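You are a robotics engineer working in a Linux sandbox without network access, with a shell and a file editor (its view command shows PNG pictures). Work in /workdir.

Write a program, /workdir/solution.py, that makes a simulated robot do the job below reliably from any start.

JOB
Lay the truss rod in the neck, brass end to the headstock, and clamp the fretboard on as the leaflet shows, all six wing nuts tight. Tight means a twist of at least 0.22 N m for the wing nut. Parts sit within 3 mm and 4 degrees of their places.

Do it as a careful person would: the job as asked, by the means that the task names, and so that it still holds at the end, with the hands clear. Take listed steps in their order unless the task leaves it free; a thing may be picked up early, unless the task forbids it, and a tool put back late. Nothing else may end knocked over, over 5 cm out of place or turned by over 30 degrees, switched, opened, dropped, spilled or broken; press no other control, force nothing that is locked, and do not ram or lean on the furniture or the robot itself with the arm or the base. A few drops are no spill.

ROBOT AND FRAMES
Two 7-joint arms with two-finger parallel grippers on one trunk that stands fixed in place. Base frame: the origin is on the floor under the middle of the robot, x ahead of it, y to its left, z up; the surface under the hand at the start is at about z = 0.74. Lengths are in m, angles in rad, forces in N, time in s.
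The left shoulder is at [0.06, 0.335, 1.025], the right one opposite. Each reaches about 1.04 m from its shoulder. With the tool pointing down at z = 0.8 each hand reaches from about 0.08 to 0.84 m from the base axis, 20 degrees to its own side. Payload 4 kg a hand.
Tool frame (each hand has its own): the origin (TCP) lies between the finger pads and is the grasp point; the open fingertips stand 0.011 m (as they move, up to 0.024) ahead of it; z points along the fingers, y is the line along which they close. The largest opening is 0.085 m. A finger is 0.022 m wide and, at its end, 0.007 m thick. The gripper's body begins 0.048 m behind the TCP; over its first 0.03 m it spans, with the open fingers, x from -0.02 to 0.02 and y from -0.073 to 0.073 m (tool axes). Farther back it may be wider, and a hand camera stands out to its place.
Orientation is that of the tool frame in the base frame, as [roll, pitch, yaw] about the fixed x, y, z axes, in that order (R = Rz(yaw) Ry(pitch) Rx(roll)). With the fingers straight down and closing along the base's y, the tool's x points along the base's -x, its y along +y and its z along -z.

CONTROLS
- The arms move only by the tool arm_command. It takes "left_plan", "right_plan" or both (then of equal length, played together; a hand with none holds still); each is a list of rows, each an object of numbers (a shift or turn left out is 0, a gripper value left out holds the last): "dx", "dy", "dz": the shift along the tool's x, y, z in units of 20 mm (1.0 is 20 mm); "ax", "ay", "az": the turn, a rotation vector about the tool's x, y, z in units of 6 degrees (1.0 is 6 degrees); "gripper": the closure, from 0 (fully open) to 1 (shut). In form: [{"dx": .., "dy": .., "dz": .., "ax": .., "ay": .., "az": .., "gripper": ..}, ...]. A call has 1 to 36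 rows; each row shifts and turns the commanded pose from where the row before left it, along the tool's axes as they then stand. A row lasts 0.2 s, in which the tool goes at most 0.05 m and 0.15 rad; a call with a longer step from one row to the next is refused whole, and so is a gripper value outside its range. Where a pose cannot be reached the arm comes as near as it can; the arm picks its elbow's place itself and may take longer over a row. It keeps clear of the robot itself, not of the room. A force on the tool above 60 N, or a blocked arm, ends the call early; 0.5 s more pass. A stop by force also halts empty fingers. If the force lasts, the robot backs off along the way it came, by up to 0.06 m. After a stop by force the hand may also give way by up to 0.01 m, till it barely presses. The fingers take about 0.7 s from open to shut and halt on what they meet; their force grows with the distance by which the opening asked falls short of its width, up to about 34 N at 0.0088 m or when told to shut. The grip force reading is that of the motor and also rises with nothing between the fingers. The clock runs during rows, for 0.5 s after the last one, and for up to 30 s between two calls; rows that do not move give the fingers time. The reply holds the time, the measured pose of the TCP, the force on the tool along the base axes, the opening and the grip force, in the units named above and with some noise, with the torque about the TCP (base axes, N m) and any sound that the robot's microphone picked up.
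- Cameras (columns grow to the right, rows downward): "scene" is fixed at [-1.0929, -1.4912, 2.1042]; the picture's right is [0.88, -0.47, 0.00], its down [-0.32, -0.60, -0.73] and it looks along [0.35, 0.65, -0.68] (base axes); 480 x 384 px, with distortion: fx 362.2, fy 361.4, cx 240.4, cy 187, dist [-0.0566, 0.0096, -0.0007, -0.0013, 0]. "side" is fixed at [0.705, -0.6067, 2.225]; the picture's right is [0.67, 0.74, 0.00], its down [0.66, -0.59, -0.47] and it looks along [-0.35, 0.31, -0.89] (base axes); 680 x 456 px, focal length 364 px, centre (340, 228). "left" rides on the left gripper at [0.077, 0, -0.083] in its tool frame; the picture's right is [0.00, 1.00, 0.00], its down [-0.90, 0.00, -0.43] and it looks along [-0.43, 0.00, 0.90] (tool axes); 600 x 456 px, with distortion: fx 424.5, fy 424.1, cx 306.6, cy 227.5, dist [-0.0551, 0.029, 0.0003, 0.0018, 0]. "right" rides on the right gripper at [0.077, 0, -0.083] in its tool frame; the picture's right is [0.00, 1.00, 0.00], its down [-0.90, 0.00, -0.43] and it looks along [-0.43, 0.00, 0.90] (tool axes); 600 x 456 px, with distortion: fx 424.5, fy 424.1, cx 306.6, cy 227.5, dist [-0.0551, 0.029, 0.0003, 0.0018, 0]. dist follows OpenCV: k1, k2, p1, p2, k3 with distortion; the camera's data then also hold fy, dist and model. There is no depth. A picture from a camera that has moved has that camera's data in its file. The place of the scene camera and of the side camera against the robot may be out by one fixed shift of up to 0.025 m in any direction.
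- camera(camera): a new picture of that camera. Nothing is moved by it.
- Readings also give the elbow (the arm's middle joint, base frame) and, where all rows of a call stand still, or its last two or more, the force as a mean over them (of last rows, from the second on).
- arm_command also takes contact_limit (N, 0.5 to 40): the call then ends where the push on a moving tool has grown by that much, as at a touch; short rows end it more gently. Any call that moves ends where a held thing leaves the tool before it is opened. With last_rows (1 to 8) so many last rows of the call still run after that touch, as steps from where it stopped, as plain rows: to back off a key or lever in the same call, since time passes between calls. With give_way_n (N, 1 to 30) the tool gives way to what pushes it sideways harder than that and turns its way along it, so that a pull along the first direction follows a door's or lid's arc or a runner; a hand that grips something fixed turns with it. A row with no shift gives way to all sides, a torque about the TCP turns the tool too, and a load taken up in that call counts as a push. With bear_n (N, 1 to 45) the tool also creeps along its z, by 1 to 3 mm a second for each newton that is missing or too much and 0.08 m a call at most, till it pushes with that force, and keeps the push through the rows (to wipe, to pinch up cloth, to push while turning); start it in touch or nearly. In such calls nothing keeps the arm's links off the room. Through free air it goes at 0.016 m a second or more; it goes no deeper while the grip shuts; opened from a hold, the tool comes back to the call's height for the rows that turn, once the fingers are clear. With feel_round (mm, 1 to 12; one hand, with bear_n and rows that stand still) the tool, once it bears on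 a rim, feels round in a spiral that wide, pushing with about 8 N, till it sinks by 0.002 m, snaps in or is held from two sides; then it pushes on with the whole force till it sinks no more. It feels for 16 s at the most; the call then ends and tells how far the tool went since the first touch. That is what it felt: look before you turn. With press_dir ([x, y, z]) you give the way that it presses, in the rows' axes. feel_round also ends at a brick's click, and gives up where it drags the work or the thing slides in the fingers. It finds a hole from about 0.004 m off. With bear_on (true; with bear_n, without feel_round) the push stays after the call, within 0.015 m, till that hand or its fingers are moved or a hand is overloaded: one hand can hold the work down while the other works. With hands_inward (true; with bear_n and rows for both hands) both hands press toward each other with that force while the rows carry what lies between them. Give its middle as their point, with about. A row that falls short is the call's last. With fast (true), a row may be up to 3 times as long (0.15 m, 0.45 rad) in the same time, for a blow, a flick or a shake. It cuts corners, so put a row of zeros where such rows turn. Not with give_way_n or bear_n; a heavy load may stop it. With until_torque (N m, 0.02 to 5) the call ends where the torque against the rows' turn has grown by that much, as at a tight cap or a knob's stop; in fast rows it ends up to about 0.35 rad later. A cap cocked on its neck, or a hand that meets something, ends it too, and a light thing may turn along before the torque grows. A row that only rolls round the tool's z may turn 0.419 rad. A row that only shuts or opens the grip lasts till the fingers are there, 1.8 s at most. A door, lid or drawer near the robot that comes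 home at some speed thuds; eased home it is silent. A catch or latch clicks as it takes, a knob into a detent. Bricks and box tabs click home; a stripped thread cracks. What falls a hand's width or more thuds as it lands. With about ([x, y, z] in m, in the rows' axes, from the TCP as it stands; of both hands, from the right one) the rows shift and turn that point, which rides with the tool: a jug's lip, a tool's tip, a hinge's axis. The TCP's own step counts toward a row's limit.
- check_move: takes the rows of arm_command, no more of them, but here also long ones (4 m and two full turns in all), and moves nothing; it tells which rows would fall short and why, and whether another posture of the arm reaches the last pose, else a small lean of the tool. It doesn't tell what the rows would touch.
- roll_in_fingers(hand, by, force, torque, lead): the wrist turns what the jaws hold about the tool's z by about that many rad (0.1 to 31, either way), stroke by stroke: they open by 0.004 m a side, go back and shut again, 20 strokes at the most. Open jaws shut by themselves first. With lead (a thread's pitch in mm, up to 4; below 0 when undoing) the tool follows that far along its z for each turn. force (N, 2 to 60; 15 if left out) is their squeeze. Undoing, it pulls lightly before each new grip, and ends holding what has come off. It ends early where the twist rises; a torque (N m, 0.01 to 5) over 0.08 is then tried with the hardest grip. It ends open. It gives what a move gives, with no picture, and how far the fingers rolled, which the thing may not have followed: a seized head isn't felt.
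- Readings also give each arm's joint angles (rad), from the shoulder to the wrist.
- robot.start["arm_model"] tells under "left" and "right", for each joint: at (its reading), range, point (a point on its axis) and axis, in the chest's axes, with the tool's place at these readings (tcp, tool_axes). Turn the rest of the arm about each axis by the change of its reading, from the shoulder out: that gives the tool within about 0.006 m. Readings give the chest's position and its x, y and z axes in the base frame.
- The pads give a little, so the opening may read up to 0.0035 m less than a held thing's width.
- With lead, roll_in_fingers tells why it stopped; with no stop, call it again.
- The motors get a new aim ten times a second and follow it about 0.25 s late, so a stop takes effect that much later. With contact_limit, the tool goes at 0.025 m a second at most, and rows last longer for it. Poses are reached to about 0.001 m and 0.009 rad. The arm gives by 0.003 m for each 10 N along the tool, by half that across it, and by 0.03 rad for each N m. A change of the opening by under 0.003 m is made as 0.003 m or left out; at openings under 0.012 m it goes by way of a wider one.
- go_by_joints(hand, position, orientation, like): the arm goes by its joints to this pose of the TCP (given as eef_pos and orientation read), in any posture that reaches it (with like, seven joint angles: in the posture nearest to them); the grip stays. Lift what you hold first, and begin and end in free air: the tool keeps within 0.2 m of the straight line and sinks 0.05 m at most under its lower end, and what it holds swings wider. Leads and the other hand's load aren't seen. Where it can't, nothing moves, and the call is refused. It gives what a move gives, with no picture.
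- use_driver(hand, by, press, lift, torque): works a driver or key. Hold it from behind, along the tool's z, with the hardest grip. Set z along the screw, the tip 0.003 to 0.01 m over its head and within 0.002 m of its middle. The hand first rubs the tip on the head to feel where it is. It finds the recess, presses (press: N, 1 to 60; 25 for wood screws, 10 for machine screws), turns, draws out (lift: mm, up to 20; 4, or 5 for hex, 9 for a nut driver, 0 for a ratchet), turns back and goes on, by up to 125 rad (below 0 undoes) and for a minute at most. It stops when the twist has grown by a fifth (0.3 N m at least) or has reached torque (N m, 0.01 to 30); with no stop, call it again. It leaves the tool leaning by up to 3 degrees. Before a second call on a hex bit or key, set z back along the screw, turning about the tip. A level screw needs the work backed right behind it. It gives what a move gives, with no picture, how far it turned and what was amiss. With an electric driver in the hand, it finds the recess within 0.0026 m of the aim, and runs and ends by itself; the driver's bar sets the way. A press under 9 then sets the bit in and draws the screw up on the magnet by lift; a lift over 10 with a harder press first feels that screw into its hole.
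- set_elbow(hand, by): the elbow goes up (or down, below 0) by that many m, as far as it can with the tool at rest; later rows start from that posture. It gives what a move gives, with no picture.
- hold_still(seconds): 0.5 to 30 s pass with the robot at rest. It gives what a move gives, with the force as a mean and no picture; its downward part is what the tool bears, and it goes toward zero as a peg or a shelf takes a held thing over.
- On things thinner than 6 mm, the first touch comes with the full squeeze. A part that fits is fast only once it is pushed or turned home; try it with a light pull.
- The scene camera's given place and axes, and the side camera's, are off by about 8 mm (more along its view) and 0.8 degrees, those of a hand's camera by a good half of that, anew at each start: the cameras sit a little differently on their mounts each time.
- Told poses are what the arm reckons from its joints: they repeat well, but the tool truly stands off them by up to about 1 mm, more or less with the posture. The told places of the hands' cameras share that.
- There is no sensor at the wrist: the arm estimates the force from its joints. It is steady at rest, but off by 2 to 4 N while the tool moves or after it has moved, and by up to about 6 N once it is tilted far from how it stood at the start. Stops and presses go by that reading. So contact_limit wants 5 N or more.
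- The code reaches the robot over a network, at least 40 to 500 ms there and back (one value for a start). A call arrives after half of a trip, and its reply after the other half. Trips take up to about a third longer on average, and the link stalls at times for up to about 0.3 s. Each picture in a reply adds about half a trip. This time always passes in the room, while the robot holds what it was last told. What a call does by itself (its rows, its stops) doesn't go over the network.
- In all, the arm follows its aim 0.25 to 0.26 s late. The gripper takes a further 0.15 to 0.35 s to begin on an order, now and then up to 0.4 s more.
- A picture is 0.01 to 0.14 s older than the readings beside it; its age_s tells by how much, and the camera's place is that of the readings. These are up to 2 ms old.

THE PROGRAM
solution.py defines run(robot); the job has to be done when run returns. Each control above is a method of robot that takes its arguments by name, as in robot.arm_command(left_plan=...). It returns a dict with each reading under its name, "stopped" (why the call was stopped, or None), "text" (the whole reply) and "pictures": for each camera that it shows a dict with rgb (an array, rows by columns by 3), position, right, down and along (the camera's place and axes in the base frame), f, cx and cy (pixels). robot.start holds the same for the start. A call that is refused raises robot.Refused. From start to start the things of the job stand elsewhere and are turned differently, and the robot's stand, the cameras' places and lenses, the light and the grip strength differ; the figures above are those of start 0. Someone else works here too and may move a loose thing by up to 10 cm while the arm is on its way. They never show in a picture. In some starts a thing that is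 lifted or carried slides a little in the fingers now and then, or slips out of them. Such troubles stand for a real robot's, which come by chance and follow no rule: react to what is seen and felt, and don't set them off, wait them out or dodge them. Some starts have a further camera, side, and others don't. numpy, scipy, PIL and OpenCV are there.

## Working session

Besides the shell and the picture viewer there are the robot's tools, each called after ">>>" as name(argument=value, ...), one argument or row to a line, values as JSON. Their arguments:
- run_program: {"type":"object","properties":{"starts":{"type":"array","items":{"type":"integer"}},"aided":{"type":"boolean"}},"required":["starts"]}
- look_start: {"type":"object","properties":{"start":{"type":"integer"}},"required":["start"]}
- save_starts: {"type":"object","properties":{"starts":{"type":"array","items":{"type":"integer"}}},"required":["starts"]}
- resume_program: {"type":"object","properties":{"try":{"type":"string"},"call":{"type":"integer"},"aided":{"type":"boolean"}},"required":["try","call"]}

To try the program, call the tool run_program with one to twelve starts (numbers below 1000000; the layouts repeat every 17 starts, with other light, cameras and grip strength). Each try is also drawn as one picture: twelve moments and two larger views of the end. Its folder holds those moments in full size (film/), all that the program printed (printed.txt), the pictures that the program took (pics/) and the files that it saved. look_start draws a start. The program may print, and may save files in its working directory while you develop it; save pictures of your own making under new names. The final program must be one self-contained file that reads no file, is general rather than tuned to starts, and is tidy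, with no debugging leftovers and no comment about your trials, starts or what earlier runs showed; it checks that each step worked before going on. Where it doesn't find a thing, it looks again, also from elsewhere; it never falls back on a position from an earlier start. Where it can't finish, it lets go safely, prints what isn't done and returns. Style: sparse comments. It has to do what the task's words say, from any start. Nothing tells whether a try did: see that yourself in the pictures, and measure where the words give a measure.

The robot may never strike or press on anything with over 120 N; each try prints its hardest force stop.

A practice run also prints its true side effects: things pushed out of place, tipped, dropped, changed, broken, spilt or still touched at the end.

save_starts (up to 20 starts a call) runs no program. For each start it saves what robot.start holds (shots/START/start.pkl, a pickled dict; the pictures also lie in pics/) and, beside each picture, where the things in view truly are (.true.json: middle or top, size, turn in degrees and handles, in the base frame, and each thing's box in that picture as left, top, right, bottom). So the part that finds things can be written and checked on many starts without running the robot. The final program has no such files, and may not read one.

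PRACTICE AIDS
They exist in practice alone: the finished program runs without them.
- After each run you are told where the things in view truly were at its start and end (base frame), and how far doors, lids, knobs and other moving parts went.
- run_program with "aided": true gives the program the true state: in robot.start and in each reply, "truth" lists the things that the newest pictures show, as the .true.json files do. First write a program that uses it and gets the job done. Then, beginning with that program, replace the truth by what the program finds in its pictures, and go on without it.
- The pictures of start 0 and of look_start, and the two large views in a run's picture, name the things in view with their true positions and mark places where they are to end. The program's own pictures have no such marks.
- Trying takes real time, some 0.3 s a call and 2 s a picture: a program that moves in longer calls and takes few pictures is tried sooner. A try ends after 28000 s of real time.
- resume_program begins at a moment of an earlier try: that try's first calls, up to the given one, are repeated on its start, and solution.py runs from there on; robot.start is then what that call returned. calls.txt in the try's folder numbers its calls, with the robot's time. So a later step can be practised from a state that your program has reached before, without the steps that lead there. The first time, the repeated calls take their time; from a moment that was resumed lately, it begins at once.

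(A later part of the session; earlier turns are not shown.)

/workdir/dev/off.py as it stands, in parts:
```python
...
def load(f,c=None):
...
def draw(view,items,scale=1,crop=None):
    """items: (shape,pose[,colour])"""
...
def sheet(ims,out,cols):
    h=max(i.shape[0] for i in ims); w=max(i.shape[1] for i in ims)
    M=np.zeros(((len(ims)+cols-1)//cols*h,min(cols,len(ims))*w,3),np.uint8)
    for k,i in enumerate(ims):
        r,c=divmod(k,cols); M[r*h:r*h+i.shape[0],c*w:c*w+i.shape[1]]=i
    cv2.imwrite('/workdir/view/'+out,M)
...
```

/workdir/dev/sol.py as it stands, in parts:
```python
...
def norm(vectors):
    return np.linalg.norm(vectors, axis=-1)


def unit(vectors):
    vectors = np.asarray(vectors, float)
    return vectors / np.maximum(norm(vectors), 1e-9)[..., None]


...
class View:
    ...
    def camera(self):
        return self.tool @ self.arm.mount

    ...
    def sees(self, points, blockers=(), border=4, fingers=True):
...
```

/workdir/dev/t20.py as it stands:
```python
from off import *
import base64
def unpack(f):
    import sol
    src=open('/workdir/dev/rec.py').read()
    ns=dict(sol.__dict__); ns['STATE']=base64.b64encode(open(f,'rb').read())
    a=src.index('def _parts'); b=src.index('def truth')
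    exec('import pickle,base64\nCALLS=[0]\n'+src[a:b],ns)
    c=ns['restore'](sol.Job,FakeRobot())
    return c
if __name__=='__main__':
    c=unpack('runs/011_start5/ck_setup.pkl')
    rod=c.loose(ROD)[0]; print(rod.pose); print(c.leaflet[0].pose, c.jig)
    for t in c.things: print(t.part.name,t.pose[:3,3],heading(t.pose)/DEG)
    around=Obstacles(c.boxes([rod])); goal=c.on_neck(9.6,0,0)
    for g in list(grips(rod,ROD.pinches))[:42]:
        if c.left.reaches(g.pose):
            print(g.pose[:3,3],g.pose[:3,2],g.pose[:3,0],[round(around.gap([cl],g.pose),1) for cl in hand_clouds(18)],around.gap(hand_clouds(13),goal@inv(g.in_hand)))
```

>>> run_program(
  starts=[0,1,2,4,5,8,9,11],
)

```text
start 0: the program ran to its end; ended at 802 s after 454 calls; force stops 0; side effects: none; picture: runs/057_start0/film.png
truly, at the start (base frame, m): blue truss rod middle [0.773, 0.376, 0.745], turned -89.0 degrees; slotted rosewood fretboard middle [0.697, 0.354, 0.76], turned -86.0 degrees; long maple caul middle [0.689, -0.137, 0.752], turned -92.0 degrees; brass locating pin middle [0.604, -0.231, 0.766], turned -88.0 degrees; brass locating pin middle [0.606, -0.287, 0.766], turned -88.0 degrees; red clamp bar middle [0.758, 0.031, 0.746], turned -8.0 degrees; red clamp bar middle [0.759, -0.156, 0.746], turned 0.0 degrees; red clamp bar middle [0.879, -0.212, 0.746], turned 5.0 degrees; wing nut middle [0.433, -0.005, 0.748], turned -54.0 degrees; wing nut middle [0.694, -0.403, 0.748], turned 45.0 degrees; wing nut middle [0.761, -0.27, 0.748], turned 4.0 degrees; wing nut middle [0.545, -0.194, 0.757], turned -39.0 degrees; wing nut middle [0.774, -0.331, 0.748], turned 120.0 degrees; wing nut board middle [0.557, -0.261, 0.75], turned -88.0 degrees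; neck clamping jig middle [0.557, 0.19, 0.79], turned -90.0 degrees; short brace middle [0.567, -0.564, 0.745], turned 0.0 degrees
truly, at the end (base frame, m): blue truss rod middle [0.557, 0.114, 0.783], turned -90.0 degrees; slotted rosewood fretboard middle [0.697, 0.354, 0.76], turned -86.0 degrees; long maple caul middle [0.689, -0.137, 0.752], turned -92.0 degrees; red clamp bar middle [0.758, 0.031, 0.746], turned -8.0 degrees; red clamp bar middle [0.759, -0.156, 0.746], turned 0.0 degrees; red clamp bar middle [0.879, -0.212, 0.746], turned 5.0 degrees; wing nut middle [0.694, -0.403, 0.748], turned 45.0 degrees; wing nut middle [0.761, -0.27, 0.748], turned 4.0 degrees; wing nut middle [0.32, -0.107, 0.748], turned -87.0 degrees; wing nut middle [0.774, -0.331, 0.748], turned 120.0 degrees; short tone bar middle [0.432, -0.608, 0.747], turned 2.0 degrees; long tone bar middle [0.442, -0.652, 0.747], turned -1.0 degrees; short brace middle [0.567, -0.564, 0.745], turned 0.0 degrees; red-marked cross brace middle [0.497, -0.698, 0.747], turned 0.0 degrees; hardware board middle [0.562, 0.835, 0.75], turned -90.0 degrees; wing nut board middle [0.557, -0.261, 0.75], turned -88.0 degrees
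> dropping pin at 4/6 [ 563. -132.  811.] [102]
Setback: the pin slipped out of the fingers. [103]
> push pin False from [ 582. -164.  742.] to [ 582. -164.  742.] [148]
Setback: the pin can't be taken where it lies. [148]
> push pin False from [ 582. -164.  742.] to [ 582. -164.  742.] [207]
Setback: the pin can't be taken where it lies. [207]
> push pin False from [ 604. -225.  750.] to [ 604. -225.  750.] [246]
Setback: the pin can't be taken where it lies. [246]
Setback: the pin is not where it was. [273]
> push pin False from [ 582. -164.  742.] to [ 582. -164.  742.] [315]
Setback: the pin can't be taken where it lies. [315]
Setback: the pin is not where it was. [342]
> push pin False from [ 606. -281.  749.] to [ 606. -281.  749.] [381]
Setback: the pin can't be taken where it lies. [381]
> push pin False from [ 582. -164.  742.] to [ 582. -164.  742.] [411]
Setback: the pin can't be taken where it lies. [411]
> push pin False from [ 604. -226.  749.] to [ 604. -226.  749.] [450]
Setback: the pin can't be taken where it lies. [450]
END t=801 calls 454 NOT DONE 1 [454]

start 1: the program ran to its end; ended at 586 s after 401 calls; force stops 0; side effects: none; picture: runs/057_start1/film.png
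truly, at the start (base frame, m): blue truss rod middle [0.75, 0.329, 0.745], turned -89.0 degrees; slotted rosewood fretboard middle [0.679, 0.37, 0.76], turned -89.0 degrees; long maple caul middle [0.682, -0.139, 0.752], turned -91.0 degrees; brass locating pin middle [0.58, -0.224, 0.766], turned -86.0 degrees; brass locating pin middle [0.584, -0.28, 0.766], turned -86.0 degrees; red clamp bar middle [0.757, 0.01, 0.746], turned 0.0 degrees; red clamp bar middle [0.773, -0.173, 0.746], turned 179.0 degrees; red clamp bar middle [0.781, -0.378, 0.746], turned 164.0 degrees; wing nut middle [0.587, -0.412, 0.748], turned -131.0 degrees; wing nut middle [0.387, -0.269, 0.748], turned 166.0 degrees; wing nut middle [0.38, -0.386, 0.748], turned -76.0 degrees; wing nut middle [0.516, -0.24, 0.757], turned 133.0 degrees; wing nut middle [0.747, -0.063, 0.75], turned 80.0 degrees; wing nut middle [0.919, -0.142, 0.748], turned -78.0 degrees; neck clamping jig middle [0.557, 0.19, 0.79], turned -90.0 degrees; wing nut board middle [0.534, -0.256, 0.75], turned -86.0 degrees
truly, at the end (base frame, m): blue truss rod middle [0.557, 0.114, 0.783], turned -90.0 degrees; slotted rosewood fretboard middle [0.679, 0.37, 0.76], turned -89.0 degrees; long maple caul middle [0.682, -0.139, 0.752], turned -91.0 degrees; red clamp bar middle [0.757, 0.01, 0.746], turned 0.0 degrees; red clamp bar middle [0.773, -0.173, 0.746], turned 179.0 degrees; red clamp bar middle [0.781, -0.378, 0.746], turned 164.0 degrees; wing nut middle [0.587, -0.412, 0.748], turned -131.0 degrees; wing nut middle [0.387, -0.269, 0.748], turned 166.0 degrees; wing nut middle [0.38, -0.386, 0.748], turned -76.0 degrees; wing nut middle [0.517, -0.241, 0.757], turned 133.0 degrees; wing nut middle [0.747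, -0.063, 0.75], turned 80.0 degrees; wing nut middle [0.919, -0.142, 0.748], turned -78.0 degrees; short tone bar middle [0.432, -0.608, 0.747], turned 2.0 degrees; long tone bar middle [0.442, -0.652, 0.747], turned -1.0 degrees; short brace middle [0.567, -0.564, 0.745], turned 0.0 degrees; red-marked cross brace middle [0.497, -0.698, 0.747], turned 0.0 degrees
> dropping pin at 3/6 [ 562. -157.  811.] [102]
Setback: the pin slipped out of the fingers. [103]
Setback: the pin is not where it was. [172]
Setback: the pin is not where it was. [199]
Setback: the pin is not where it was. [238]
Setback: the pin is not where it was. [265]
Setback: the pin is not where it was. [304]
Setback: the pin is not where it was. [331]
Setback: the pin is not where it was. [370]
Setback: the pin is not where it was. [397]
END t=586 calls 401 NOT DONE 1 [401]

start 2: the program ran to its end; ended at 896 s after 454 calls; force stops 0; side effects: none; picture: runs/057_start2/film.png
truly, at the start (base frame, m): blue truss rod middle [0.767, 0.288, 0.745], turned -88.0 degrees; slotted rosewood fretboard middle [0.69, 0.287, 0.76], turned -95.0 degrees; long maple caul middle [0.674, -0.21, 0.752], turned -92.0 degrees; brass locating pin middle [0.6, -0.292, 0.766], turned -90.0 degrees; brass locating pin middle [0.6, -0.348, 0.766], turned -90.0 degrees; red clamp bar middle [0.748, -0.031, 0.746], turned 7.0 degrees; red clamp bar middle [0.9, -0.296, 0.746], turned -169.0 degrees; red clamp bar middle [0.817, -0.347, 0.746], turned -26.0 degrees; wing nut middle [0.502, -0.462, 0.748], turned 50.0 degrees; wing nut middle [0.753, -0.461, 0.748], turned 152.0 degrees; wing nut middle [0.743, -0.194, 0.748], turned 116.0 degrees; wing nut middle [0.666, -0.502, 0.748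], turned -155.0 degrees; short brace middle [0.567, -0.614, 0.745], turned 0.0 degrees; wing nut board middle [0.552, -0.32, 0.75], turned -90.0 degrees; neck clamping jig middle [0.557, 0.14, 0.79], turned -90.0 degrees; short brace middle [0.587, -0.658, 0.745], turned 3.0 degrees
truly, at the end (base frame, m): blue truss rod middle [0.557, 0.064, 0.783], turned -90.0 degrees; slotted rosewood fretboard middle [0.69, 0.287, 0.76], turned -95.0 degrees; long maple caul middle [0.674, -0.21, 0.752], turned -92.0 degrees; red clamp bar middle [0.748, -0.031, 0.746], turned 7.0 degrees; red clamp bar middle [0.9, -0.296, 0.746], turned -169.0 degrees; red clamp bar middle [0.817, -0.347, 0.746], turned -26.0 degrees; wing nut middle [0.502, -0.462, 0.748], turned 50.0 degrees; wing nut middle [0.416, -0.381, 0.748], turned 71.0 degrees; wing nut middle [0.753, -0.461, 0.748], turned 152.0 degrees; wing nut middle [0.369, -0.216, 0.748], turned -84.0 degrees; short tone bar middle [0.432, -0.658, 0.747], turned 2.0 degrees; long tone bar middle [0.442, -0.702, 0.747], turned -1.0 degrees; short brace middle [0.567, -0.614, 0.745], turned 0.0 degrees; red-marked cross brace middle [0.497, -0.748, 0.747], turned 0.0 degrees; black speed knob middle [0.429, 0.761, 0.747], turned -90.0 degrees; black speed knob middle [0.367, 0.773, 0.747], turned -90.0 degrees
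> dropping pin at 1/7 [ 595. -279.  811.] [110]
Setback: the pin slipped out of the fingers. [111]
Setback: the pin is not where it was. [150]
> dropping pin at 7/20 [574. -94. 821.] [209]
Setback: the pin slipped out of the fingers. [210]
> push pin False from [ 599. -343.  749.] to [ 599. -343.  749.] [252]
Setback: the pin can't be taken where it lies. [252]
> push pin False from [ 599. -287.  749.] to [ 599. -287.  749.] [279]
Setback: the pin can't be taken where it lies. [279]
> push pin False from [ 599. -353.  749.] to [ 599. -353.  749.] [318]
Setback: the pin can't be taken where it lies. [318]
Setback: the pin is not where it was. [345]
Setback: the pin is not where it was. [384]
Setback: the pin is not where it was. [411]
Setback: the pin is not where it was. [450]
END t=896 calls 454 NOT DONE 1 [454]

start 4: the program ran to its end; ended at 819 s after 433 calls; force stops 0; side effects: none; picture: runs/057_start4/film.png
truly, at the start (base frame, m): blue truss rod middle [0.746, 0.335, 0.745], turned -92.0 degrees; slotted rosewood fretboard middle [0.679, 0.375, 0.76], turned -91.0 degrees; long maple caul middle [0.674, -0.137, 0.752], turned -89.0 degrees; brass locating pin middle [0.6, -0.242, 0.766], turned -90.0 degrees; brass locating pin middle [0.6, -0.298, 0.766], turned -90.0 degrees; red clamp bar middle [0.757, 0.033, 0.746], turned -178.0 degrees; red clamp bar middle [0.892, -0.2, 0.746], turned -130.0 degrees; red clamp bar middle [0.889, -0.343, 0.746], turned -117.0 degrees; wing nut middle [0.598, -0.445, 0.748], turned -92.0 degrees; wing nut middle [0.532, -0.235, 0.757], turned 3.0 degrees; wing nut middle [0.398, -0.244, 0.748], turned -75.0 degrees; wing nut middle [0.464, -0.416, 0.748], turned 0.0 degrees; wing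 nut middle [0.738, -0.12, 0.748], turned 106.0 degrees; wing nut middle [0.759, -0.193, 0.748], turned 56.0 degrees; neck clamping jig middle [0.557, 0.19, 0.79], turned -90.0 degrees; wing nut board middle [0.552, -0.27, 0.75], turned -90.0 degrees
truly, at the end (base frame, m): blue truss rod middle [0.557, 0.114, 0.783], turned -90.0 degrees; slotted rosewood fretboard middle [0.679, 0.375, 0.76], turned -91.0 degrees; long maple caul middle [0.674, -0.137, 0.752], turned -89.0 degrees; red clamp bar middle [0.757, 0.033, 0.746], turned -178.0 degrees; red clamp bar middle [0.892, -0.2, 0.746], turned -130.0 degrees; red clamp bar middle [0.889, -0.343, 0.746], turned -117.0 degrees; wing nut middle [0.598, -0.445, 0.748], turned -92.0 degrees; wing nut middle [0.398, -0.244, 0.748], turned -75.0 degrees; wing nut middle [0.464, -0.416, 0.748], turned 0.0 degrees; short tone bar middle [0.432, -0.608, 0.747], turned 2.0 degrees; long tone bar middle [0.442, -0.652, 0.747], turned -1.0 degrees; red-marked cross brace middle [0.497, -0.698, 0.747], turned 0.0 degrees; short brace middle [0.607, -0.652, 0.745], turned -2.0 degrees; black speed knob middle [0.429, 0.811, 0.747], turned -90.0 degrees; black speed knob middle [0.367, 0.823, 0.747], turned -90.0 degrees; hardware board middle [0.562, 0.835, 0.75], turned -90.0 degrees
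> dropping pin at 5/7 [ 558. -129.  811.] [110]
Setback: the pin slipped out of the fingers. [111]
Setback: the pin is not where it was. [150]
Setback: the pin is not where it was. [204]
Setback: the pin is not where it was. [240]
Setback: the pin is not where it was. [267]
Setback: the pin is not where it was. [303]
> push pin False from [ 599. -237.  749.] to [ 599. -237.  749.] [330]
Setback: the pin can't be taken where it lies. [330]
Setback: the pin is not where it was. [366]
Setback: the pin is not where it was. [393]
Setback: the pin is not where it was. [429]
END t=819 calls 433 NOT DONE 1 [433]

start 5: the program ran to its end; ended at 705 s after 403 calls; force stops 0; side effects: none; picture: runs/057_start5/film.png
truly, at the start (base frame, m): blue truss rod middle [0.772, 0.327, 0.745], turned -90.0 degrees; slotted rosewood fretboard middle [0.685, 0.388, 0.76], turned -90.0 degrees; long maple caul middle [0.684, -0.15, 0.752], turned -90.0 degrees; brass locating pin middle [0.591, -0.225, 0.766], turned -89.0 degrees; brass locating pin middle [0.592, -0.281, 0.766], turned -89.0 degrees; red clamp bar middle [0.741, 0.006, 0.746], turned -3.0 degrees; red clamp bar middle [0.813, -0.14, 0.746], turned 91.0 degrees; red clamp bar middle [0.888, -0.305, 0.746], turned 143.0 degrees; wing nut middle [0.396, -0.246, 0.748], turned -1.0 degrees; wing nut middle [0.387, -0.072, 0.748], turned 78.0 degrees; wing nut middle [0.337, -0.133, 0.748], turned -15.0 degrees; wing nut middle [0.764, -0.22, 0.748], turned -138.0 degrees; wing nut middle [0.569, -0.417, 0.748], turned -123.0 degrees; wing nut middle [0.75, -0.298, 0.748], turned -122.0 degrees; neck clamping jig middle [0.557, 0.19, 0.79], turned -90.0 degrees; wing nut board middle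 [0.544, -0.254, 0.75], turned -89.0 degrees
truly, at the end (base frame, m): blue truss rod middle [0.557, 0.114, 0.783], turned -90.0 degrees; slotted rosewood fretboard middle [0.685, 0.388, 0.76], turned -90.0 degrees; long maple caul middle [0.684, -0.15, 0.752], turned -90.0 degrees; red clamp bar middle [0.741, 0.006, 0.746], turned -3.0 degrees; red clamp bar middle [0.813, -0.14, 0.746], turned 91.0 degrees; red clamp bar middle [0.888, -0.305, 0.746], turned 143.0 degrees; wing nut middle [0.396, -0.246, 0.748], turned -1.0 degrees; wing nut middle [0.387, -0.072, 0.748], turned 78.0 degrees; wing nut middle [0.337, -0.133, 0.748], turned -15.0 degrees; wing nut middle [0.569, -0.417, 0.748], turned -123.0 degrees; short tone bar middle [0.432, -0.608, 0.747], turned 2.0 degrees; long tone bar middle [0.442, -0.652, 0.747], turned -1.0 degrees; short brace middle [0.567, -0.564, 0.745], turned 0.0 degrees; red-marked cross brace middle [0.497, -0.698, 0.747], turned 0.0 degrees; black speed knob middle [0.429, 0.811, 0.747], turned -90.0 degrees; knurled thumb bolt middle [0.617, 0.775, 0.762], turned -90.0 degrees
> dropping pin at 4/8 [ 568. -157.  813.] [102]
Setback: the pin slipped out of the fingers. [103]
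Setback: the pin is not where it was. [174]
Setback: the pin is not where it was. [201]
Setback: the pin is not where it was. [240]
Setback: the pin is not where it was. [267]
Setback: the pin is not where it was. [306]
Setback: the pin is not where it was. [333]
Setback: the pin is not where it was. [372]
Setback: the pin is not where it was. [399]
END t=705 calls 403 NOT DONE 1 [403]

start 8: the program ran to its end; ended at 733 s after 426 calls; force stops 0; side effects: none; picture: runs/057_start8/film.png
truly, at the start (base frame, m): blue truss rod middle [0.749, 0.447, 0.745], turned -92.0 degrees; slotted rosewood fretboard middle [0.678, 0.454, 0.76], turned -89.0 degrees; long maple caul middle [0.676, -0.084, 0.752], turned -87.0 degrees; brass locating pin middle [0.592, -0.127, 0.766], turned -88.0 degrees; brass locating pin middle [0.594, -0.182, 0.766], turned -88.0 degrees; red clamp bar middle [0.752, 0.149, 0.746], turned 8.0 degrees; red clamp bar middle [0.878, -0.162, 0.746], turned 103.0 degrees; red clamp bar middle [0.9, -0.238, 0.746], turned 103.0 degrees; wing nut middle [0.809, -0.071, 0.748], turned 148.0 degrees; wing nut middle [0.308, -0.003, 0.748], turned -99.0 degrees; wing nut middle [0.358, 0.126, 0.748], turned -31.0 degrees; wing nut middle [0.47, -0.25, 0.748], turned 13.0 degrees; wing nut middle [0.6, -0.3, 0.748], turned -133.0 degrees; wing nut middle [0.75, -0.221, 0.748], turned 65.0 degrees; neck clamping jig middle [0.557, 0.29, 0.79], turned -90.0 degrees; wing nut board middle [0.545, -0.156, 0.75], turned -88.0 degrees
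truly, at the end (base frame, m): blue truss rod middle [0.557, 0.214, 0.783], turned -90.0 degrees; slotted rosewood fretboard middle [0.678, 0.454, 0.76], turned -89.0 degrees; long maple caul middle [0.676, -0.084, 0.752], turned -87.0 degrees; red clamp bar middle [0.752, 0.149, 0.746], turned 8.0 degrees; red clamp bar middle [0.878, -0.162, 0.746], turned 103.0 degrees; red clamp bar middle [0.9, -0.238, 0.746], turned 103.0 degrees; wing nut middle [0.809, -0.071, 0.748], turned 148.0 degrees; wing nut middle [0.308, -0.003, 0.748], turned -99.0 degrees; wing nut middle [0.358, 0.126, 0.748], turned -31.0 degrees; wing nut middle [0.47, -0.25, 0.748], turned 13.0 degrees; wing nut middle [0.6, -0.3, 0.748], turned -133.0 degrees; wing nut middle [0.75, -0.221, 0.748], turned 65.0 degrees; long tone bar middle [0.442, -0.552, 0.747], turned -1.0 degrees; short tone bar middle [0.432, -0.508, 0.747], turned 2.0 degrees; red-marked cross brace middle [0.497, -0.598, 0.747], turned 0.0 degrees; short brace middle [0.587, -0.508, 0.745], turned 3.0 degrees
> dropping pin at 3/8 [577. -86. 812.] [102]
Setback: the pin slipped out of the fingers. [103]
Setback: the pin is not where it was. [142]
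Setback: the pin is not where it was. [197]
Setback: the pin is not where it was. [233]
Setback: the pin is not where it was. [257]
Setback: the pin is not where it was. [296]
Setback: the pin is not where it was. [320]
Setback: the pin is not where it was. [359]
Setback: the pin is not where it was. [386]
Setback: the pin is not where it was. [422]
END t=732 calls 426 NOT DONE 1 [426]

start 9: the program ran to its end; ended at 913 s after 568 calls; force stops 0; side effects: none; picture: runs/057_start9/film.png
truly, at the start (base frame, m): blue truss rod middle [0.752, 0.134, 0.745], turned -88.0 degrees; slotted rosewood fretboard middle [0.683, 0.141, 0.76], turned -92.0 degrees; long maple caul middle [0.685, -0.334, 0.752], turned -90.0 degrees; brass locating pin middle [0.6, -0.442, 0.766], turned -90.0 degrees; brass locating pin middle [0.6, -0.498, 0.766], turned -90.0 degrees; red clamp bar middle [0.751, -0.197, 0.746], turned 1.0 degrees; red clamp bar middle [0.769, -0.392, 0.746], turned 9.0 degrees; red clamp bar middle [0.918, -0.472, 0.746], turned 164.0 degrees; wing nut middle [0.722, -0.615, 0.748], turned 27.0 degrees; wing nut middle [0.487, -0.375, 0.75], turned -177.0 degrees; wing nut middle [0.571, -0.481, 0.757], turned -62.0 degrees; wing nut middle [0.557, -0.596, 0.748], turned 17.0 degrees; wing nut middle [0.851, -0.572, 0.748], turned 87.0 degrees; wing nut middle [0.445, -0.602, 0.748], turned 69.0 degrees; neck clamping jig middle [0.557, -0.01, 0.79], turned -90.0 degrees; wing nut board middle [0.552, -0.47, 0.75], turned -90.0 degrees
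truly, at the end (base frame, m): blue truss rod middle [0.557, -0.086, 0.783], turned -90.0 degrees; slotted rosewood fretboard middle [0.683, 0.141, 0.76], turned -92.0 degrees; long maple caul middle [0.685, -0.334, 0.752], turned -90.0 degrees; red clamp bar middle [0.751, -0.197, 0.746], turned 1.0 degrees; red clamp bar middle [0.769, -0.392, 0.746], turned 9.0 degrees; red clamp bar middle [0.918, -0.472, 0.746], turned 164.0 degrees; wing nut middle [0.487, -0.375, 0.75], turned -177.0 degrees; wing nut middle [0.57, -0.482, 0.757], turned -62.0 degrees; wing nut middle [0.445, -0.602, 0.748], turned 69.0 degrees; black speed knob middle [0.429, 0.611, 0.747], turned -90.0 degrees; black speed knob middle [0.367, 0.623, 0.747], turned -90.0 degrees; amber switch tip middle [0.542, 0.585, 0.758], turned -90.0 degrees; knurled switch nut middle [0.542, 0.63, 0.76], turned -90.0 degrees; black speed knob middle [0.429, 0.673, 0.747], turned -90.0 degrees; black speed knob middle [0.367, 0.685, 0.747], turned -90.0 degrees; cream switch disc middle [0.542, 0.683, 0.758], turned -90.0 degrees
> dropping pin at 5/7 [ 559. -328.  812.] [114]
Setback: the pin slipped out of the fingers. [115]
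Setback: the pin is not where it was. [148]
Setback: the pin slipped out of the fingers. [182]
Setback: the pin is not where it was. [212]
Setback: the pin is not where it was. [237]
Setback: the pin is not where it was. [267]
Setback: the pin is not where it was. [323]
Setback: the pin is not where it was. [359]
Setback: the pin is not where it was. [386]
Setback: the pin is not where it was. [422]
> push pin True from [ 555. -315.  790.] to [ 545. -351.  790.] [451]
Setback: the pin is not where it was. [457]
Setback: the pin is not where it was. [493]
> push pin True from [ 555. -315.  791.] to [ 545. -351.  791.] [522]
Setback: the pin is not where it was. [528]
Setback: the pin is not where it was. [564]
END t=912 calls 568 NOT DONE 1 [568]

start 11: the program ran to its end; ended at 814 s after 458 calls; force stops 0; side effects: none; picture: runs/057_start11/film.png
truly, at the start (base frame, m): blue truss rod middle [0.758, 0.321, 0.745], turned -92.0 degrees; slotted rosewood fretboard middle [0.691, 0.347, 0.76], turned -87.0 degrees; long maple caul middle [0.68, -0.139, 0.752], turned -90.0 degrees; brass locating pin middle [0.579, -0.247, 0.766], turned -85.0 degrees; brass locating pin middle [0.584, -0.303, 0.766], turned -85.0 degrees; red clamp bar middle [0.751, 0.024, 0.746], turned -8.0 degrees; red clamp bar middle [0.747, -0.162, 0.746], turned -9.0 degrees; red clamp bar middle [0.745, -0.344, 0.746], turned -1.0 degrees; wing nut middle [0.906, -0.16, 0.748], turned -153.0 degrees; wing nut middle [0.486, -0.253, 0.757], turned -19.0 degrees; wing nut middle [0.377, -0.428, 0.748], turned 42.0 degrees; wing nut middle [0.656, -0.434, 0.748], turned 124.0 degrees; wing nut middle [0.908, -0.348, 0.748], turned -79.0 degrees; wing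 nut middle [0.592, -0.202, 0.757], turned 160.0 degrees; wing nut board middle [0.534, -0.28, 0.75], turned -85.0 degrees; neck clamping jig middle [0.557, 0.19, 0.79], turned -90.0 degrees
truly, at the end (base frame, m): blue truss rod middle [0.557, 0.114, 0.783], turned -90.0 degrees; slotted rosewood fretboard middle [0.691, 0.347, 0.76], turned -87.0 degrees; long maple caul middle [0.68, -0.139, 0.752], turned -90.0 degrees; red clamp bar middle [0.751, 0.024, 0.746], turned -8.0 degrees; red clamp bar middle [0.747, -0.162, 0.746], turned -9.0 degrees; red clamp bar middle [0.745, -0.344, 0.746], turned -1.0 degrees; wing nut middle [0.906, -0.16, 0.748], turned -153.0 degrees; wing nut middle [0.484, -0.252, 0.757], turned -19.0 degrees; wing nut middle [0.377, -0.428, 0.748], turned 42.0 degrees; wing nut middle [0.656, -0.434, 0.748], turned 124.0 degrees; wing nut middle [0.908, -0.348, 0.748], turned -79.0 degrees; wing nut middle [0.589, -0.2, 0.757], turned 160.0 degrees; short tone bar middle [0.432, -0.608, 0.747], turned 2.0 degrees; long tone bar middle [0.442, -0.652, 0.747], turned -1.0 degrees; short brace middle [0.567, -0.564, 0.745], turned 0.0 degrees; red-marked cross brace middle [0.497, -0.698, 0.747], turned 0.0 degrees
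> dropping pin at 1/7 [ 576. -234.  810.] [108]
Setback: the pin slipped out of the fingers. [109]
Setback: the pin is not where it was. [148]
> dropping pin at 11/16 [570. 140. 815.] [215]
Setback: the pin slipped out of the fingers. [216]
Setback: the pin is not where it was. [256]
Setback: the pin is not where it was. [283]
Setback: the pin is not where it was. [322]
Setback: the pin is not where it was. [349]
Setback: the pin is not where it was. [388]
Setback: the pin is not where it was. [415]
Setback: the pin is not where it was. [454]
END t=814 calls 458 NOT DONE 1 [458]
```

```bash
cd /workdir; grep -l "pin slipped" runs/0[0-4]*/printed.txt runs/050*/printed.txt | tr '\n' ' '; echo; cat runs/0[34]*/printed.txt runs/050*/printed.txt | grep -o "the [a-z ]* slipped" | sort | uniq -c; for s in 0 1 2 4 5 8 9 11; do echo == $s; grep -E "dropping|stock|locate pin|take pin" runs/057_start$s/log.txt | sed -E 's/ (boar|fret|caul|bar|nut|rod)\([^)]*\)//g' | cut -c1-150 | sed -n '2,11p'; done
```

```text
runs/044_start35/printed.txt runs/050_start51/printed.txt 
      4 the clamp bar slipped
      2 the pin slipped
      1 the truss rod slipped
     27 the wing nut slipped
== 0
  [94] take pin [ 604.67 -230.82  780.76] yaw 91.8 tilt 0.0 right: width 5 open 17 lean 0 twist 0.1 stretch 559 cost 0.6 -> goal tilt 0 lean 0 twist 0
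> dropping pin at 4/6 [ 563. -132.  811.]
   [136] stock pin(607,-287,765) pin(605,-231,765) pin(584,-164,743)
   [166] stock pin(607,-287,765) pin(606,-231,765) pin(584,-163,743)
  [172] take pin [ 606.12 -286.82  780.26] yaw 91.8 tilt 0.0 right: width 5 open 17 lean 0 twist -0.1 stretch 553 cost 0.6 -> goal tilt 0 lean 0 twist
   [237] stock pin(607,-287,765) pin(605,-231,765) pin(585,-164,743)
   [246] locate pin True share 0.59 at [ 604. -225.  750.] moved 16.4
   [264] stock pin(607,-287,765) pin(605,-231,765)
   [273] locate pin False share 0.24 at [ 607. -287.  765.] moved 0.0
   [303] stock pin(607,-287,765) pin(605,-231,765) pin(584,-163,743)
== 1
  [94] take pin [ 579.5  -223.72  780.7 ] yaw 94.4 tilt 0.0 right: width 5 open 17 lean 0 twist 0.1 stretch 536 cost 0.5 -> goal tilt 0 lean 0 twist 0
> dropping pin at 3/6 [ 562. -157.  811.]
   [136] stock pin(585,-280,765) pin(581,-224,765)
   [145] locate pin True share 0.67 at [ 584. -279.  766.] moved 1.3
  [145] take pin [ 583.85 -279.41  780.64] yaw 94.2 tilt 0.0 right: width 5 open 17 lean 0 twist -0.0 stretch 532 cost 0.5 -> goal tilt 0 lean 0 twist
   [172] locate pin False share 0.29 at [ 581. -224.  765.] moved 0.0
   [190] stock pin(585,-280,765) pin(581,-224,765)
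   [199] locate pin False share 0.46 at [ 585. -280.  765.] moved 0.0
   [229] stock pin(585,-280,764) pin(580,-224,764)
   [238] locate pin False share 0.32 at [ 580. -224.  764.] moved 0.0
== 2
  [102] take pin [ 599.21 -291.7   781.01] yaw 90.0 tilt 0.0 right: width 5 open 17 lean 0 twist -0.1 stretch 546 cost 0.5 -> goal tilt 0 lean 0 twist
> dropping pin at 1/7 [ 595. -279.  811.]
   [144] stock pin(599,-348,765) pin(599,-292,765) pin(601,-255,743) pin(576,-294,743)
   [150] locate pin False share 0.07 at [ 601. -255.  743.] moved 0.0
   [168] stock pin(600,-348,765) pin(599,-292,765)
   [174] locate pin True share 0.66 at [ 599. -348.  766.] moved 0.8
  [174] take pin [ 599.11 -347.52  781.  ] yaw 90.1 tilt 0.0 right: width 5 open 17 lean 0 twist 0.0 stretch 544 cost 0.5 -> goal tilt 0 lean 0 twist 
   [201] locate pin True share 0.76 at [ 595. -279.  777.] moved 17.8
  [201] take pin [ 594.66 -278.83  791.84] yaw -88.3 tilt 0.9 right: width 5 open 17 lean 16 twist 0.2 stretch 456 cost 1.3 -> goal tilt 0 lean 16 twi
> dropping pin at 7/20 [574. -94. 821.]
== 4
  [102] take pin [ 599.5  -242.16  780.76] yaw 90.0 tilt 0.0 right: width 5 open 17 lean 0 twist 0.1 stretch 552 cost 0.6 -> goal tilt 0 lean 0 twist 
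> dropping pin at 5/7 [ 558. -129.  811.]
   [144] stock pin(600,-298,765) pin(600,-242,765) pin(518,-129,743)
   [150] locate pin False share 0.10 at [ 518. -129.  743.] moved 0.0
   [168] stock pin(600,-298,765) pin(600,-242,765)
  [177] take pin [ 599.63 -298.6   780.39] yaw 89.9 tilt 0.0 right: width 5 open 17 lean 0 twist -0.1 stretch 546 cost 0.5 -> goal tilt 0 lean 0 twist
   [204] locate pin False share 0.12 at [ 600. -242.  765.] moved 0.0
   [234] stock pin(600,-298,765) pin(600,-242,765) pin(563,-128,743) pin(531,-116,743)
   [240] locate pin False share 0.24 at [ 563. -128.  743.] moved 0.0
   [258] stock pin(600,-298,765) pin(600,-242,765)
== 5
  [94] take pin [ 590.95 -225.51  780.27] yaw 90.7 tilt 0.0 right: width 5 open 17 lean 0 twist 0.1 stretch 547 cost 0.6 -> goal tilt 0 lean 0 twist 0
> dropping pin at 4/8 [ 568. -157.  813.]
   [136] stock pin(591,-281,765) pin(591,-225,765)
  [142] take pin [ 591.4  -281.1   780.48] yaw 90.6 tilt 0.0 right: width 5 open 17 lean 0 twist -0.1 stretch 539 cost 0.5 -> goal tilt 0 lean 0 twist
   [174] locate pin False share 0.16 at [ 591. -225.  765.] moved 0.0
   [192] stock pin(592,-281,765) pin(591,-225,765)
   [201] locate pin False share 0.47 at [ 592. -281.  765.] moved 0.0
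   [231] stock pin(592,-281,765) pin(591,-225,765)
   [240] locate pin False share 0.02 at [ 591. -225.  765.] moved 0.0
   [258] stock pin(592,-281,765) pin(591,-225,765)
== 8
  [94] take pin [ 591.26 -126.65  780.75] yaw 92.3 tilt 0.0 right: width 5 open 17 lean 0 twist -0.1 stretch 575 cost 0.6 -> goal tilt 0 lean 0 twist 
> dropping pin at 3/8 [577. -86. 812.]
   [136] stock pin(594,-182,765) pin(591,-126,765) pin(565,-97,743)
   [142] locate pin False share 0.35 at [565. -97. 743.] moved 0.0
   [160] stock pin(593,-183,765) pin(591,-127,765)
  [166] take pin [ 593.16 -182.68  780.16] yaw 92.4 tilt 0.0 right: width 5 open 17 lean 0 twist 0.0 stretch 559 cost 0.6 -> goal tilt 0 lean 0 twist 
   [197] locate pin False share 0.43 at [ 591. -127.  765.] moved 0.0
   [227] stock pin(593,-182,766) pin(591,-126,766) pin(566,-84,743)
   [233] locate pin False share 0.37 at [566. -84. 743.] moved 0.0
   [251] stock pin(593,-183,766) pin(591,-127,766) pin(576,-77,743)
== 9
  [106] take pin [ 600.43 -442.19  780.74] yaw 90.2 tilt 0.0 right: width 5 open 17 lean 0 twist -0.1 stretch 556 cost 0.5 -> goal tilt 0 lean 0 twist
> dropping pin at 5/7 [ 559. -328.  812.]
   [148] stock pin(601,-498,766) pin(601,-442,766) pin(564,-293,743)
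   [148] locate pin False share 1.00 at [ 564. -293.  743.] moved 0.0
   [164] stock pin(602,-497,765) pin(601,-441,765)
  [176] take pin [ 600.18 -498.51  780.93] yaw 90.1 tilt 0.0 right: width 5 open 17 lean 0 twist 0.0 stretch 569 cost 0.5 -> goal tilt 0 lean 0 twist 
   [212] stock pin(601,-498,766) pin(601,-442,766) pin(564,-293,743)
   [212] locate pin False share 0.94 at [ 564. -293.  743.] moved 0.0
   [228] stock pin(601,-498,765) pin(601,-442,765)
   [237] locate pin False share 0.14 at [ 601. -442.  765.] moved 0.0
== 11
  [100] take pin [ 579.45 -246.81  780.13] yaw 95.3 tilt 0.0 right: width 5 open 17 lean 0 twist -0.1 stretch 532 cost 0.5 -> goal tilt 0 lean 0 twist
> dropping pin at 1/7 [ 576. -234.  810.]
   [142] stock pin(586,-301,766) pin(581,-245,766) pin(558,-243,742)
   [148] locate pin False share 0.31 at [ 558. -243.  742.] moved 0.0
   [166] stock pin(586,-301,765) pin(581,-245,765)
  [172] take pin [ 584.94 -302.44  780.98] yaw 95.4 tilt 0.0 right: width 5 open 17 lean 0 twist 0.0 stretch 531 cost 0.5 -> goal tilt 0 lean 0 twist 
   [199] locate pin True share 0.84 at [ 577. -234.  777.] moved 16.9
  [205] take pin [ 577.2  -233.93  792.31] yaw 94.6 tilt 0.9 left: width 5 open 17 lean 16 twist 0.2 stretch 685 cost 1.2 -> goal tilt 0 lean 17 twist
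> dropping pin at 11/16 [570. 140. 815.]
   [247] stock pin(586,-301,766) pin(580,-245,766)
```

```bash
cd /workdir && cat dev/off.py | head -70; cat dev/kin.py
```

```text
import sys,pickle,glob,json,time; sys.path.insert(0,'/workdir/dev')
from sol import *
import sol
np.set_printoptions(precision=2,suppress=True,linewidth=200)
class FakeRobot:
    def __init__(s): s.start=pickle.load(open('/workdir/shots/0/start.pkl','rb'))
def load(f,c=None):
    d=pickle.load(open(f,'rb'))
    if c is None:
        c=Cell(FakeRobot())
        for n,a in d['arms'].items(): getattr(c,n).__dict__.update(a)
    vs=[]
    for v in d['views']:
        w=View.__new__(View); w.__dict__.update(v); w.rgb=cv2.imdecode(v['png'],1); w.arm=getattr(c,v['arm']); vs.append(w)
    return c,vs,d
def draw(view,items,scale=1,crop=None):
    """items: (shape,pose[,colour])"""
    im=cv2.resize(view.rgb[...,::-1].copy(),None,fx=scale,fy=scale,interpolation=cv2.INTER_CUBIC)
    for it in items:
        for t in traces([view],it[0],it[1],2):
            for uv,a in zip(t.uv,t.agreement(it[1])):
                p=(uv+.5)*scale-.5
                cv2.circle(im,(int(p[0]*16),int(p[1]*16)),12,(0,255,0) if a>.5 else (255,0,255),-1,cv2.LINE_AA,4)
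    if crop is not None:
        p,h=crop; u,v=np.int32(view.project(np.array([p]))[0]*scale); h=int(h*scale)
        im=cv2.copyMakeBorder(im,h,h,h,h,0); u=int(np.clip(u,0,600*scale)); v=int(np.clip(v,0,456*scale)); im=im[v:v+2*h,u:u+2*h]
    return im
def sheet(ims,out,cols):
    h=max(i.shape[0] for i in ims); w=max(i.shape[1] for i in ims)
    M=np.zeros(((len(ims)+cols-1)//cols*h,min(cols,len(ims))*w,3),np.uint8)
    for k,i in enumerate(ims):
        r,c=divmod(k,cols); M[r*h:r*h+i.shape[0],c*w:c*w+i.shape[1]]=i
    cv2.imwrite('/workdir/view/'+out,M)
def groups(views,shape,pose,key,reach=4):
    G={}
    for t in traces(views,shape,pose,reach):
        m=t.misses(pose); P=carry(pose,t.points); 
        e=t.edges; out=np.where((((t.view.camera[:3,3]-P)@pose[:3,:3]*e.face).sum(1)>0)[:,None],e.beyond,e.face)
        g=((t.view.project(carry(pose,t.points+out*.1))-t.uv)*t.across).sum(1)*10
        for k in range(len(m)):
            if t.weight[k]>.5 and g[k]>.5*424/norm(P[k]-t.view.camera[:3,3]): G.setdefault(key(pick(e,k)),[]).append(-m[k]/g[k])
    return {k:(round(float(np.median(v)),2),len(v)) for k,v in sorted(G.items(),key=str) if len(v)>2}
def ortho(view,pose,x0,x1,y0,y1,s,grid=10):
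    xs,ys=np.meshgrid(np.arange(x0,x1,1/s),np.arange(y1,y0,-1/s)); P=carry(pose,np.c_[xs.ravel(),ys.ravel(),0*xs.ravel()])
    uv=view.project(P).reshape(*xs.shape,2).astype(np.float32)
    im=cv2.remap(view.rgb,uv[...,0],uv[...,1],cv2.INTER_CUBIC)[...,::-1].copy()
    for x in range(-(-x0//grid)*grid,x1,grid):
        for y in range(-(-y0//grid)*grid,y1,grid): cv2.circle(im,(int((x-x0)*s),int((y1-y)*s)),2 if x==0 or y==0 else 1,(0,0,255),-1)
    return im
# purely kinematic stand-in for planning tests
from t20 import *
def set_pose(c,arm,tool,opening=None):
    told=inv(arm.base)@tool; arm.told_aim=told
    c.readings[arm.name+'_eef_pos']=told[:3,3]/1000; c.readings[arm.name+'_orientation']=Rotation.from_matrix(told[:3,:3]).as_euler('xyz')
    j=list(c.readings[arm.name+'_joint angles']); j[6]=arm.twist(tool); j[0]=0; c.readings[arm.name+'_joint angles']=j
    if opening is not None: c.readings[arm.name+'_width']=opening/1000
    if arm.load: arm.load.pose=tool@arm.in_hand
def kin(ck):
    c=unpack(ck)
    for a in c.arms: set_pose(c,a,a.aim,85)
    def play(self,poses,opening=None,**o):
        op=None if opening is None else np.ravel(opening)[-1]
        set_pose(self.cell,self,poses[-1],op)
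    Arm.play=play; Arm.can_follow=lambda s,p:True
    def look(self):
        v=View.__new__(View); v.arm=self; v.told=self.told; v.opening=self.opening; return v
    Arm.look=look
    return c
def hold(c,thing,plan):
    a=plan.arm; a.load,a.in_hand=thing,plan.grip.in_hand; set_pose(c,a,plan.grip.pose,plan.grip.pinch.width)
```

```bash
cd /workdir && cat > dev/t60.py <<'E'
from off import *
import re
ims=[]
for s in sys.argv[1:]:
    run='runs/057_start'+s
    drops=re.findall(r'dropping pin at \S+ \[([^\]]*)\] \[(\d+)\]',open(run+'/printed.txt').read())
    p,call=np.array(drops[-1][0].split(),float),int(drops[-1][1]); p[2]=765
    c=[]
    for f in sorted(glob.glob(run+'/v*.pkl')):
        n=int(f[-8:-4])
        if call<n<call+100:
            _,vs,d=load(f); v=vs[0]
            if v.sees(p[None]+[[0,0,0],[40,40,0],[-40,-40,0]],border=20).all(): c.append((norm(v.camera[:3,3]-p)/unit(v.camera[:3,3]-p)[2]**2,n,v))
    _,n,v=min(c,key=lambda x:x[0]); h=95*424/norm(v.camera[:3,3]-p)
    im=cv2.resize(draw(v,[],2,(p,h)),(400,400)); cv2.putText(im,'%s:%d'%(s,n),(4,16),0,.55,(0,255,255),2); ims.append(im)
sheet(ims,'out.png',4)
E
python3 dev/t60.py 0 1 2 4 5 8 9 11
```

```text
Traceback (most recent call last):
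  File "/workdir/dev/t60.py", line 14, in <module>
    _,n,v=min(c,key=lambda x:x[0]); h=95*424/norm(v.camera[:3,3]-p)
          ~~~^^^^^^^^^^^^^^^^^^^^^
ValueError: min() iterable argument is empty
```

View /workdir/view/out.png

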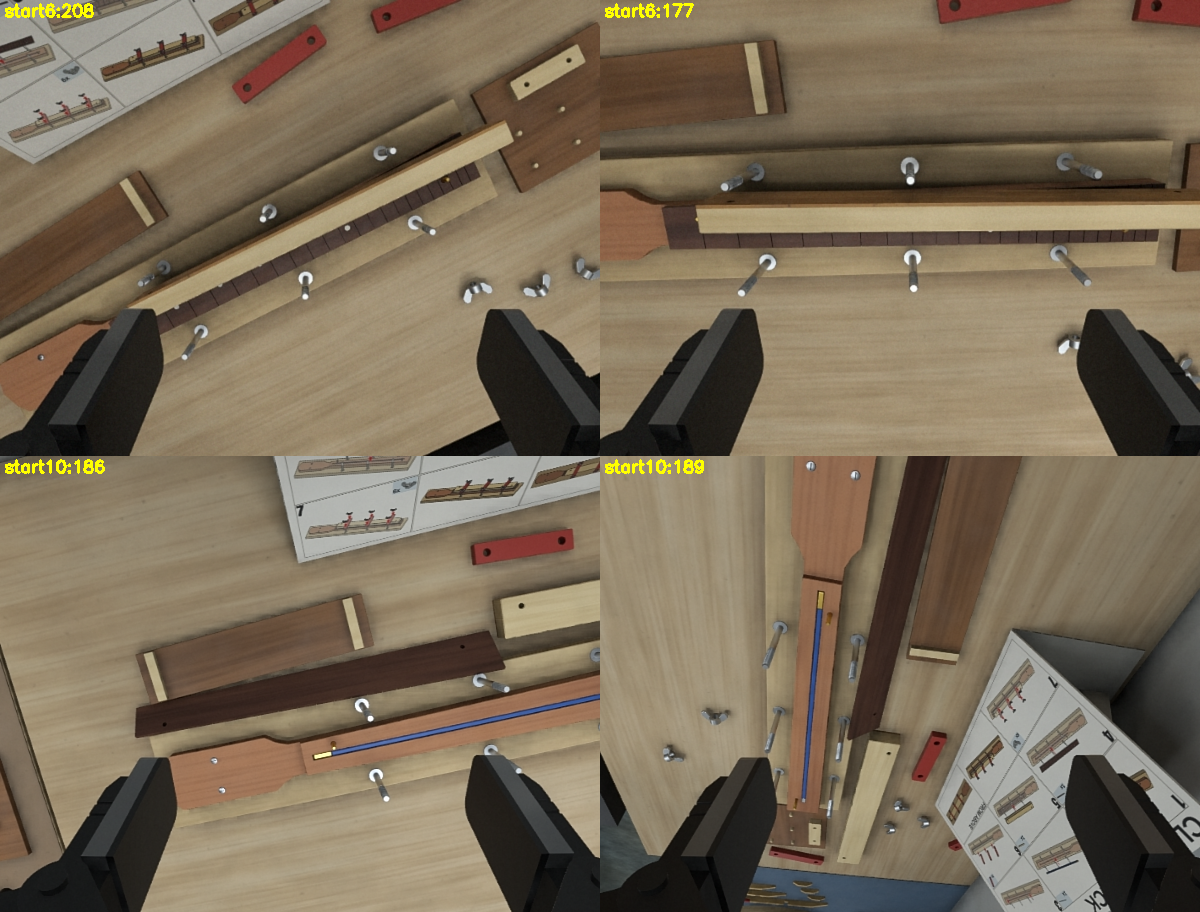

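```bash
cd /workdir && sed -i 's/p\[None\]+\[\[0,0,0\],\[40,40,0\],\[-40,-40,0\]\],border=20/p[None],border=40/; s/call+100/call+300/' dev/t60.py && python3 dev/t60.py 0 1 2 4 5 8 9 11
```

```text
(no output)
```

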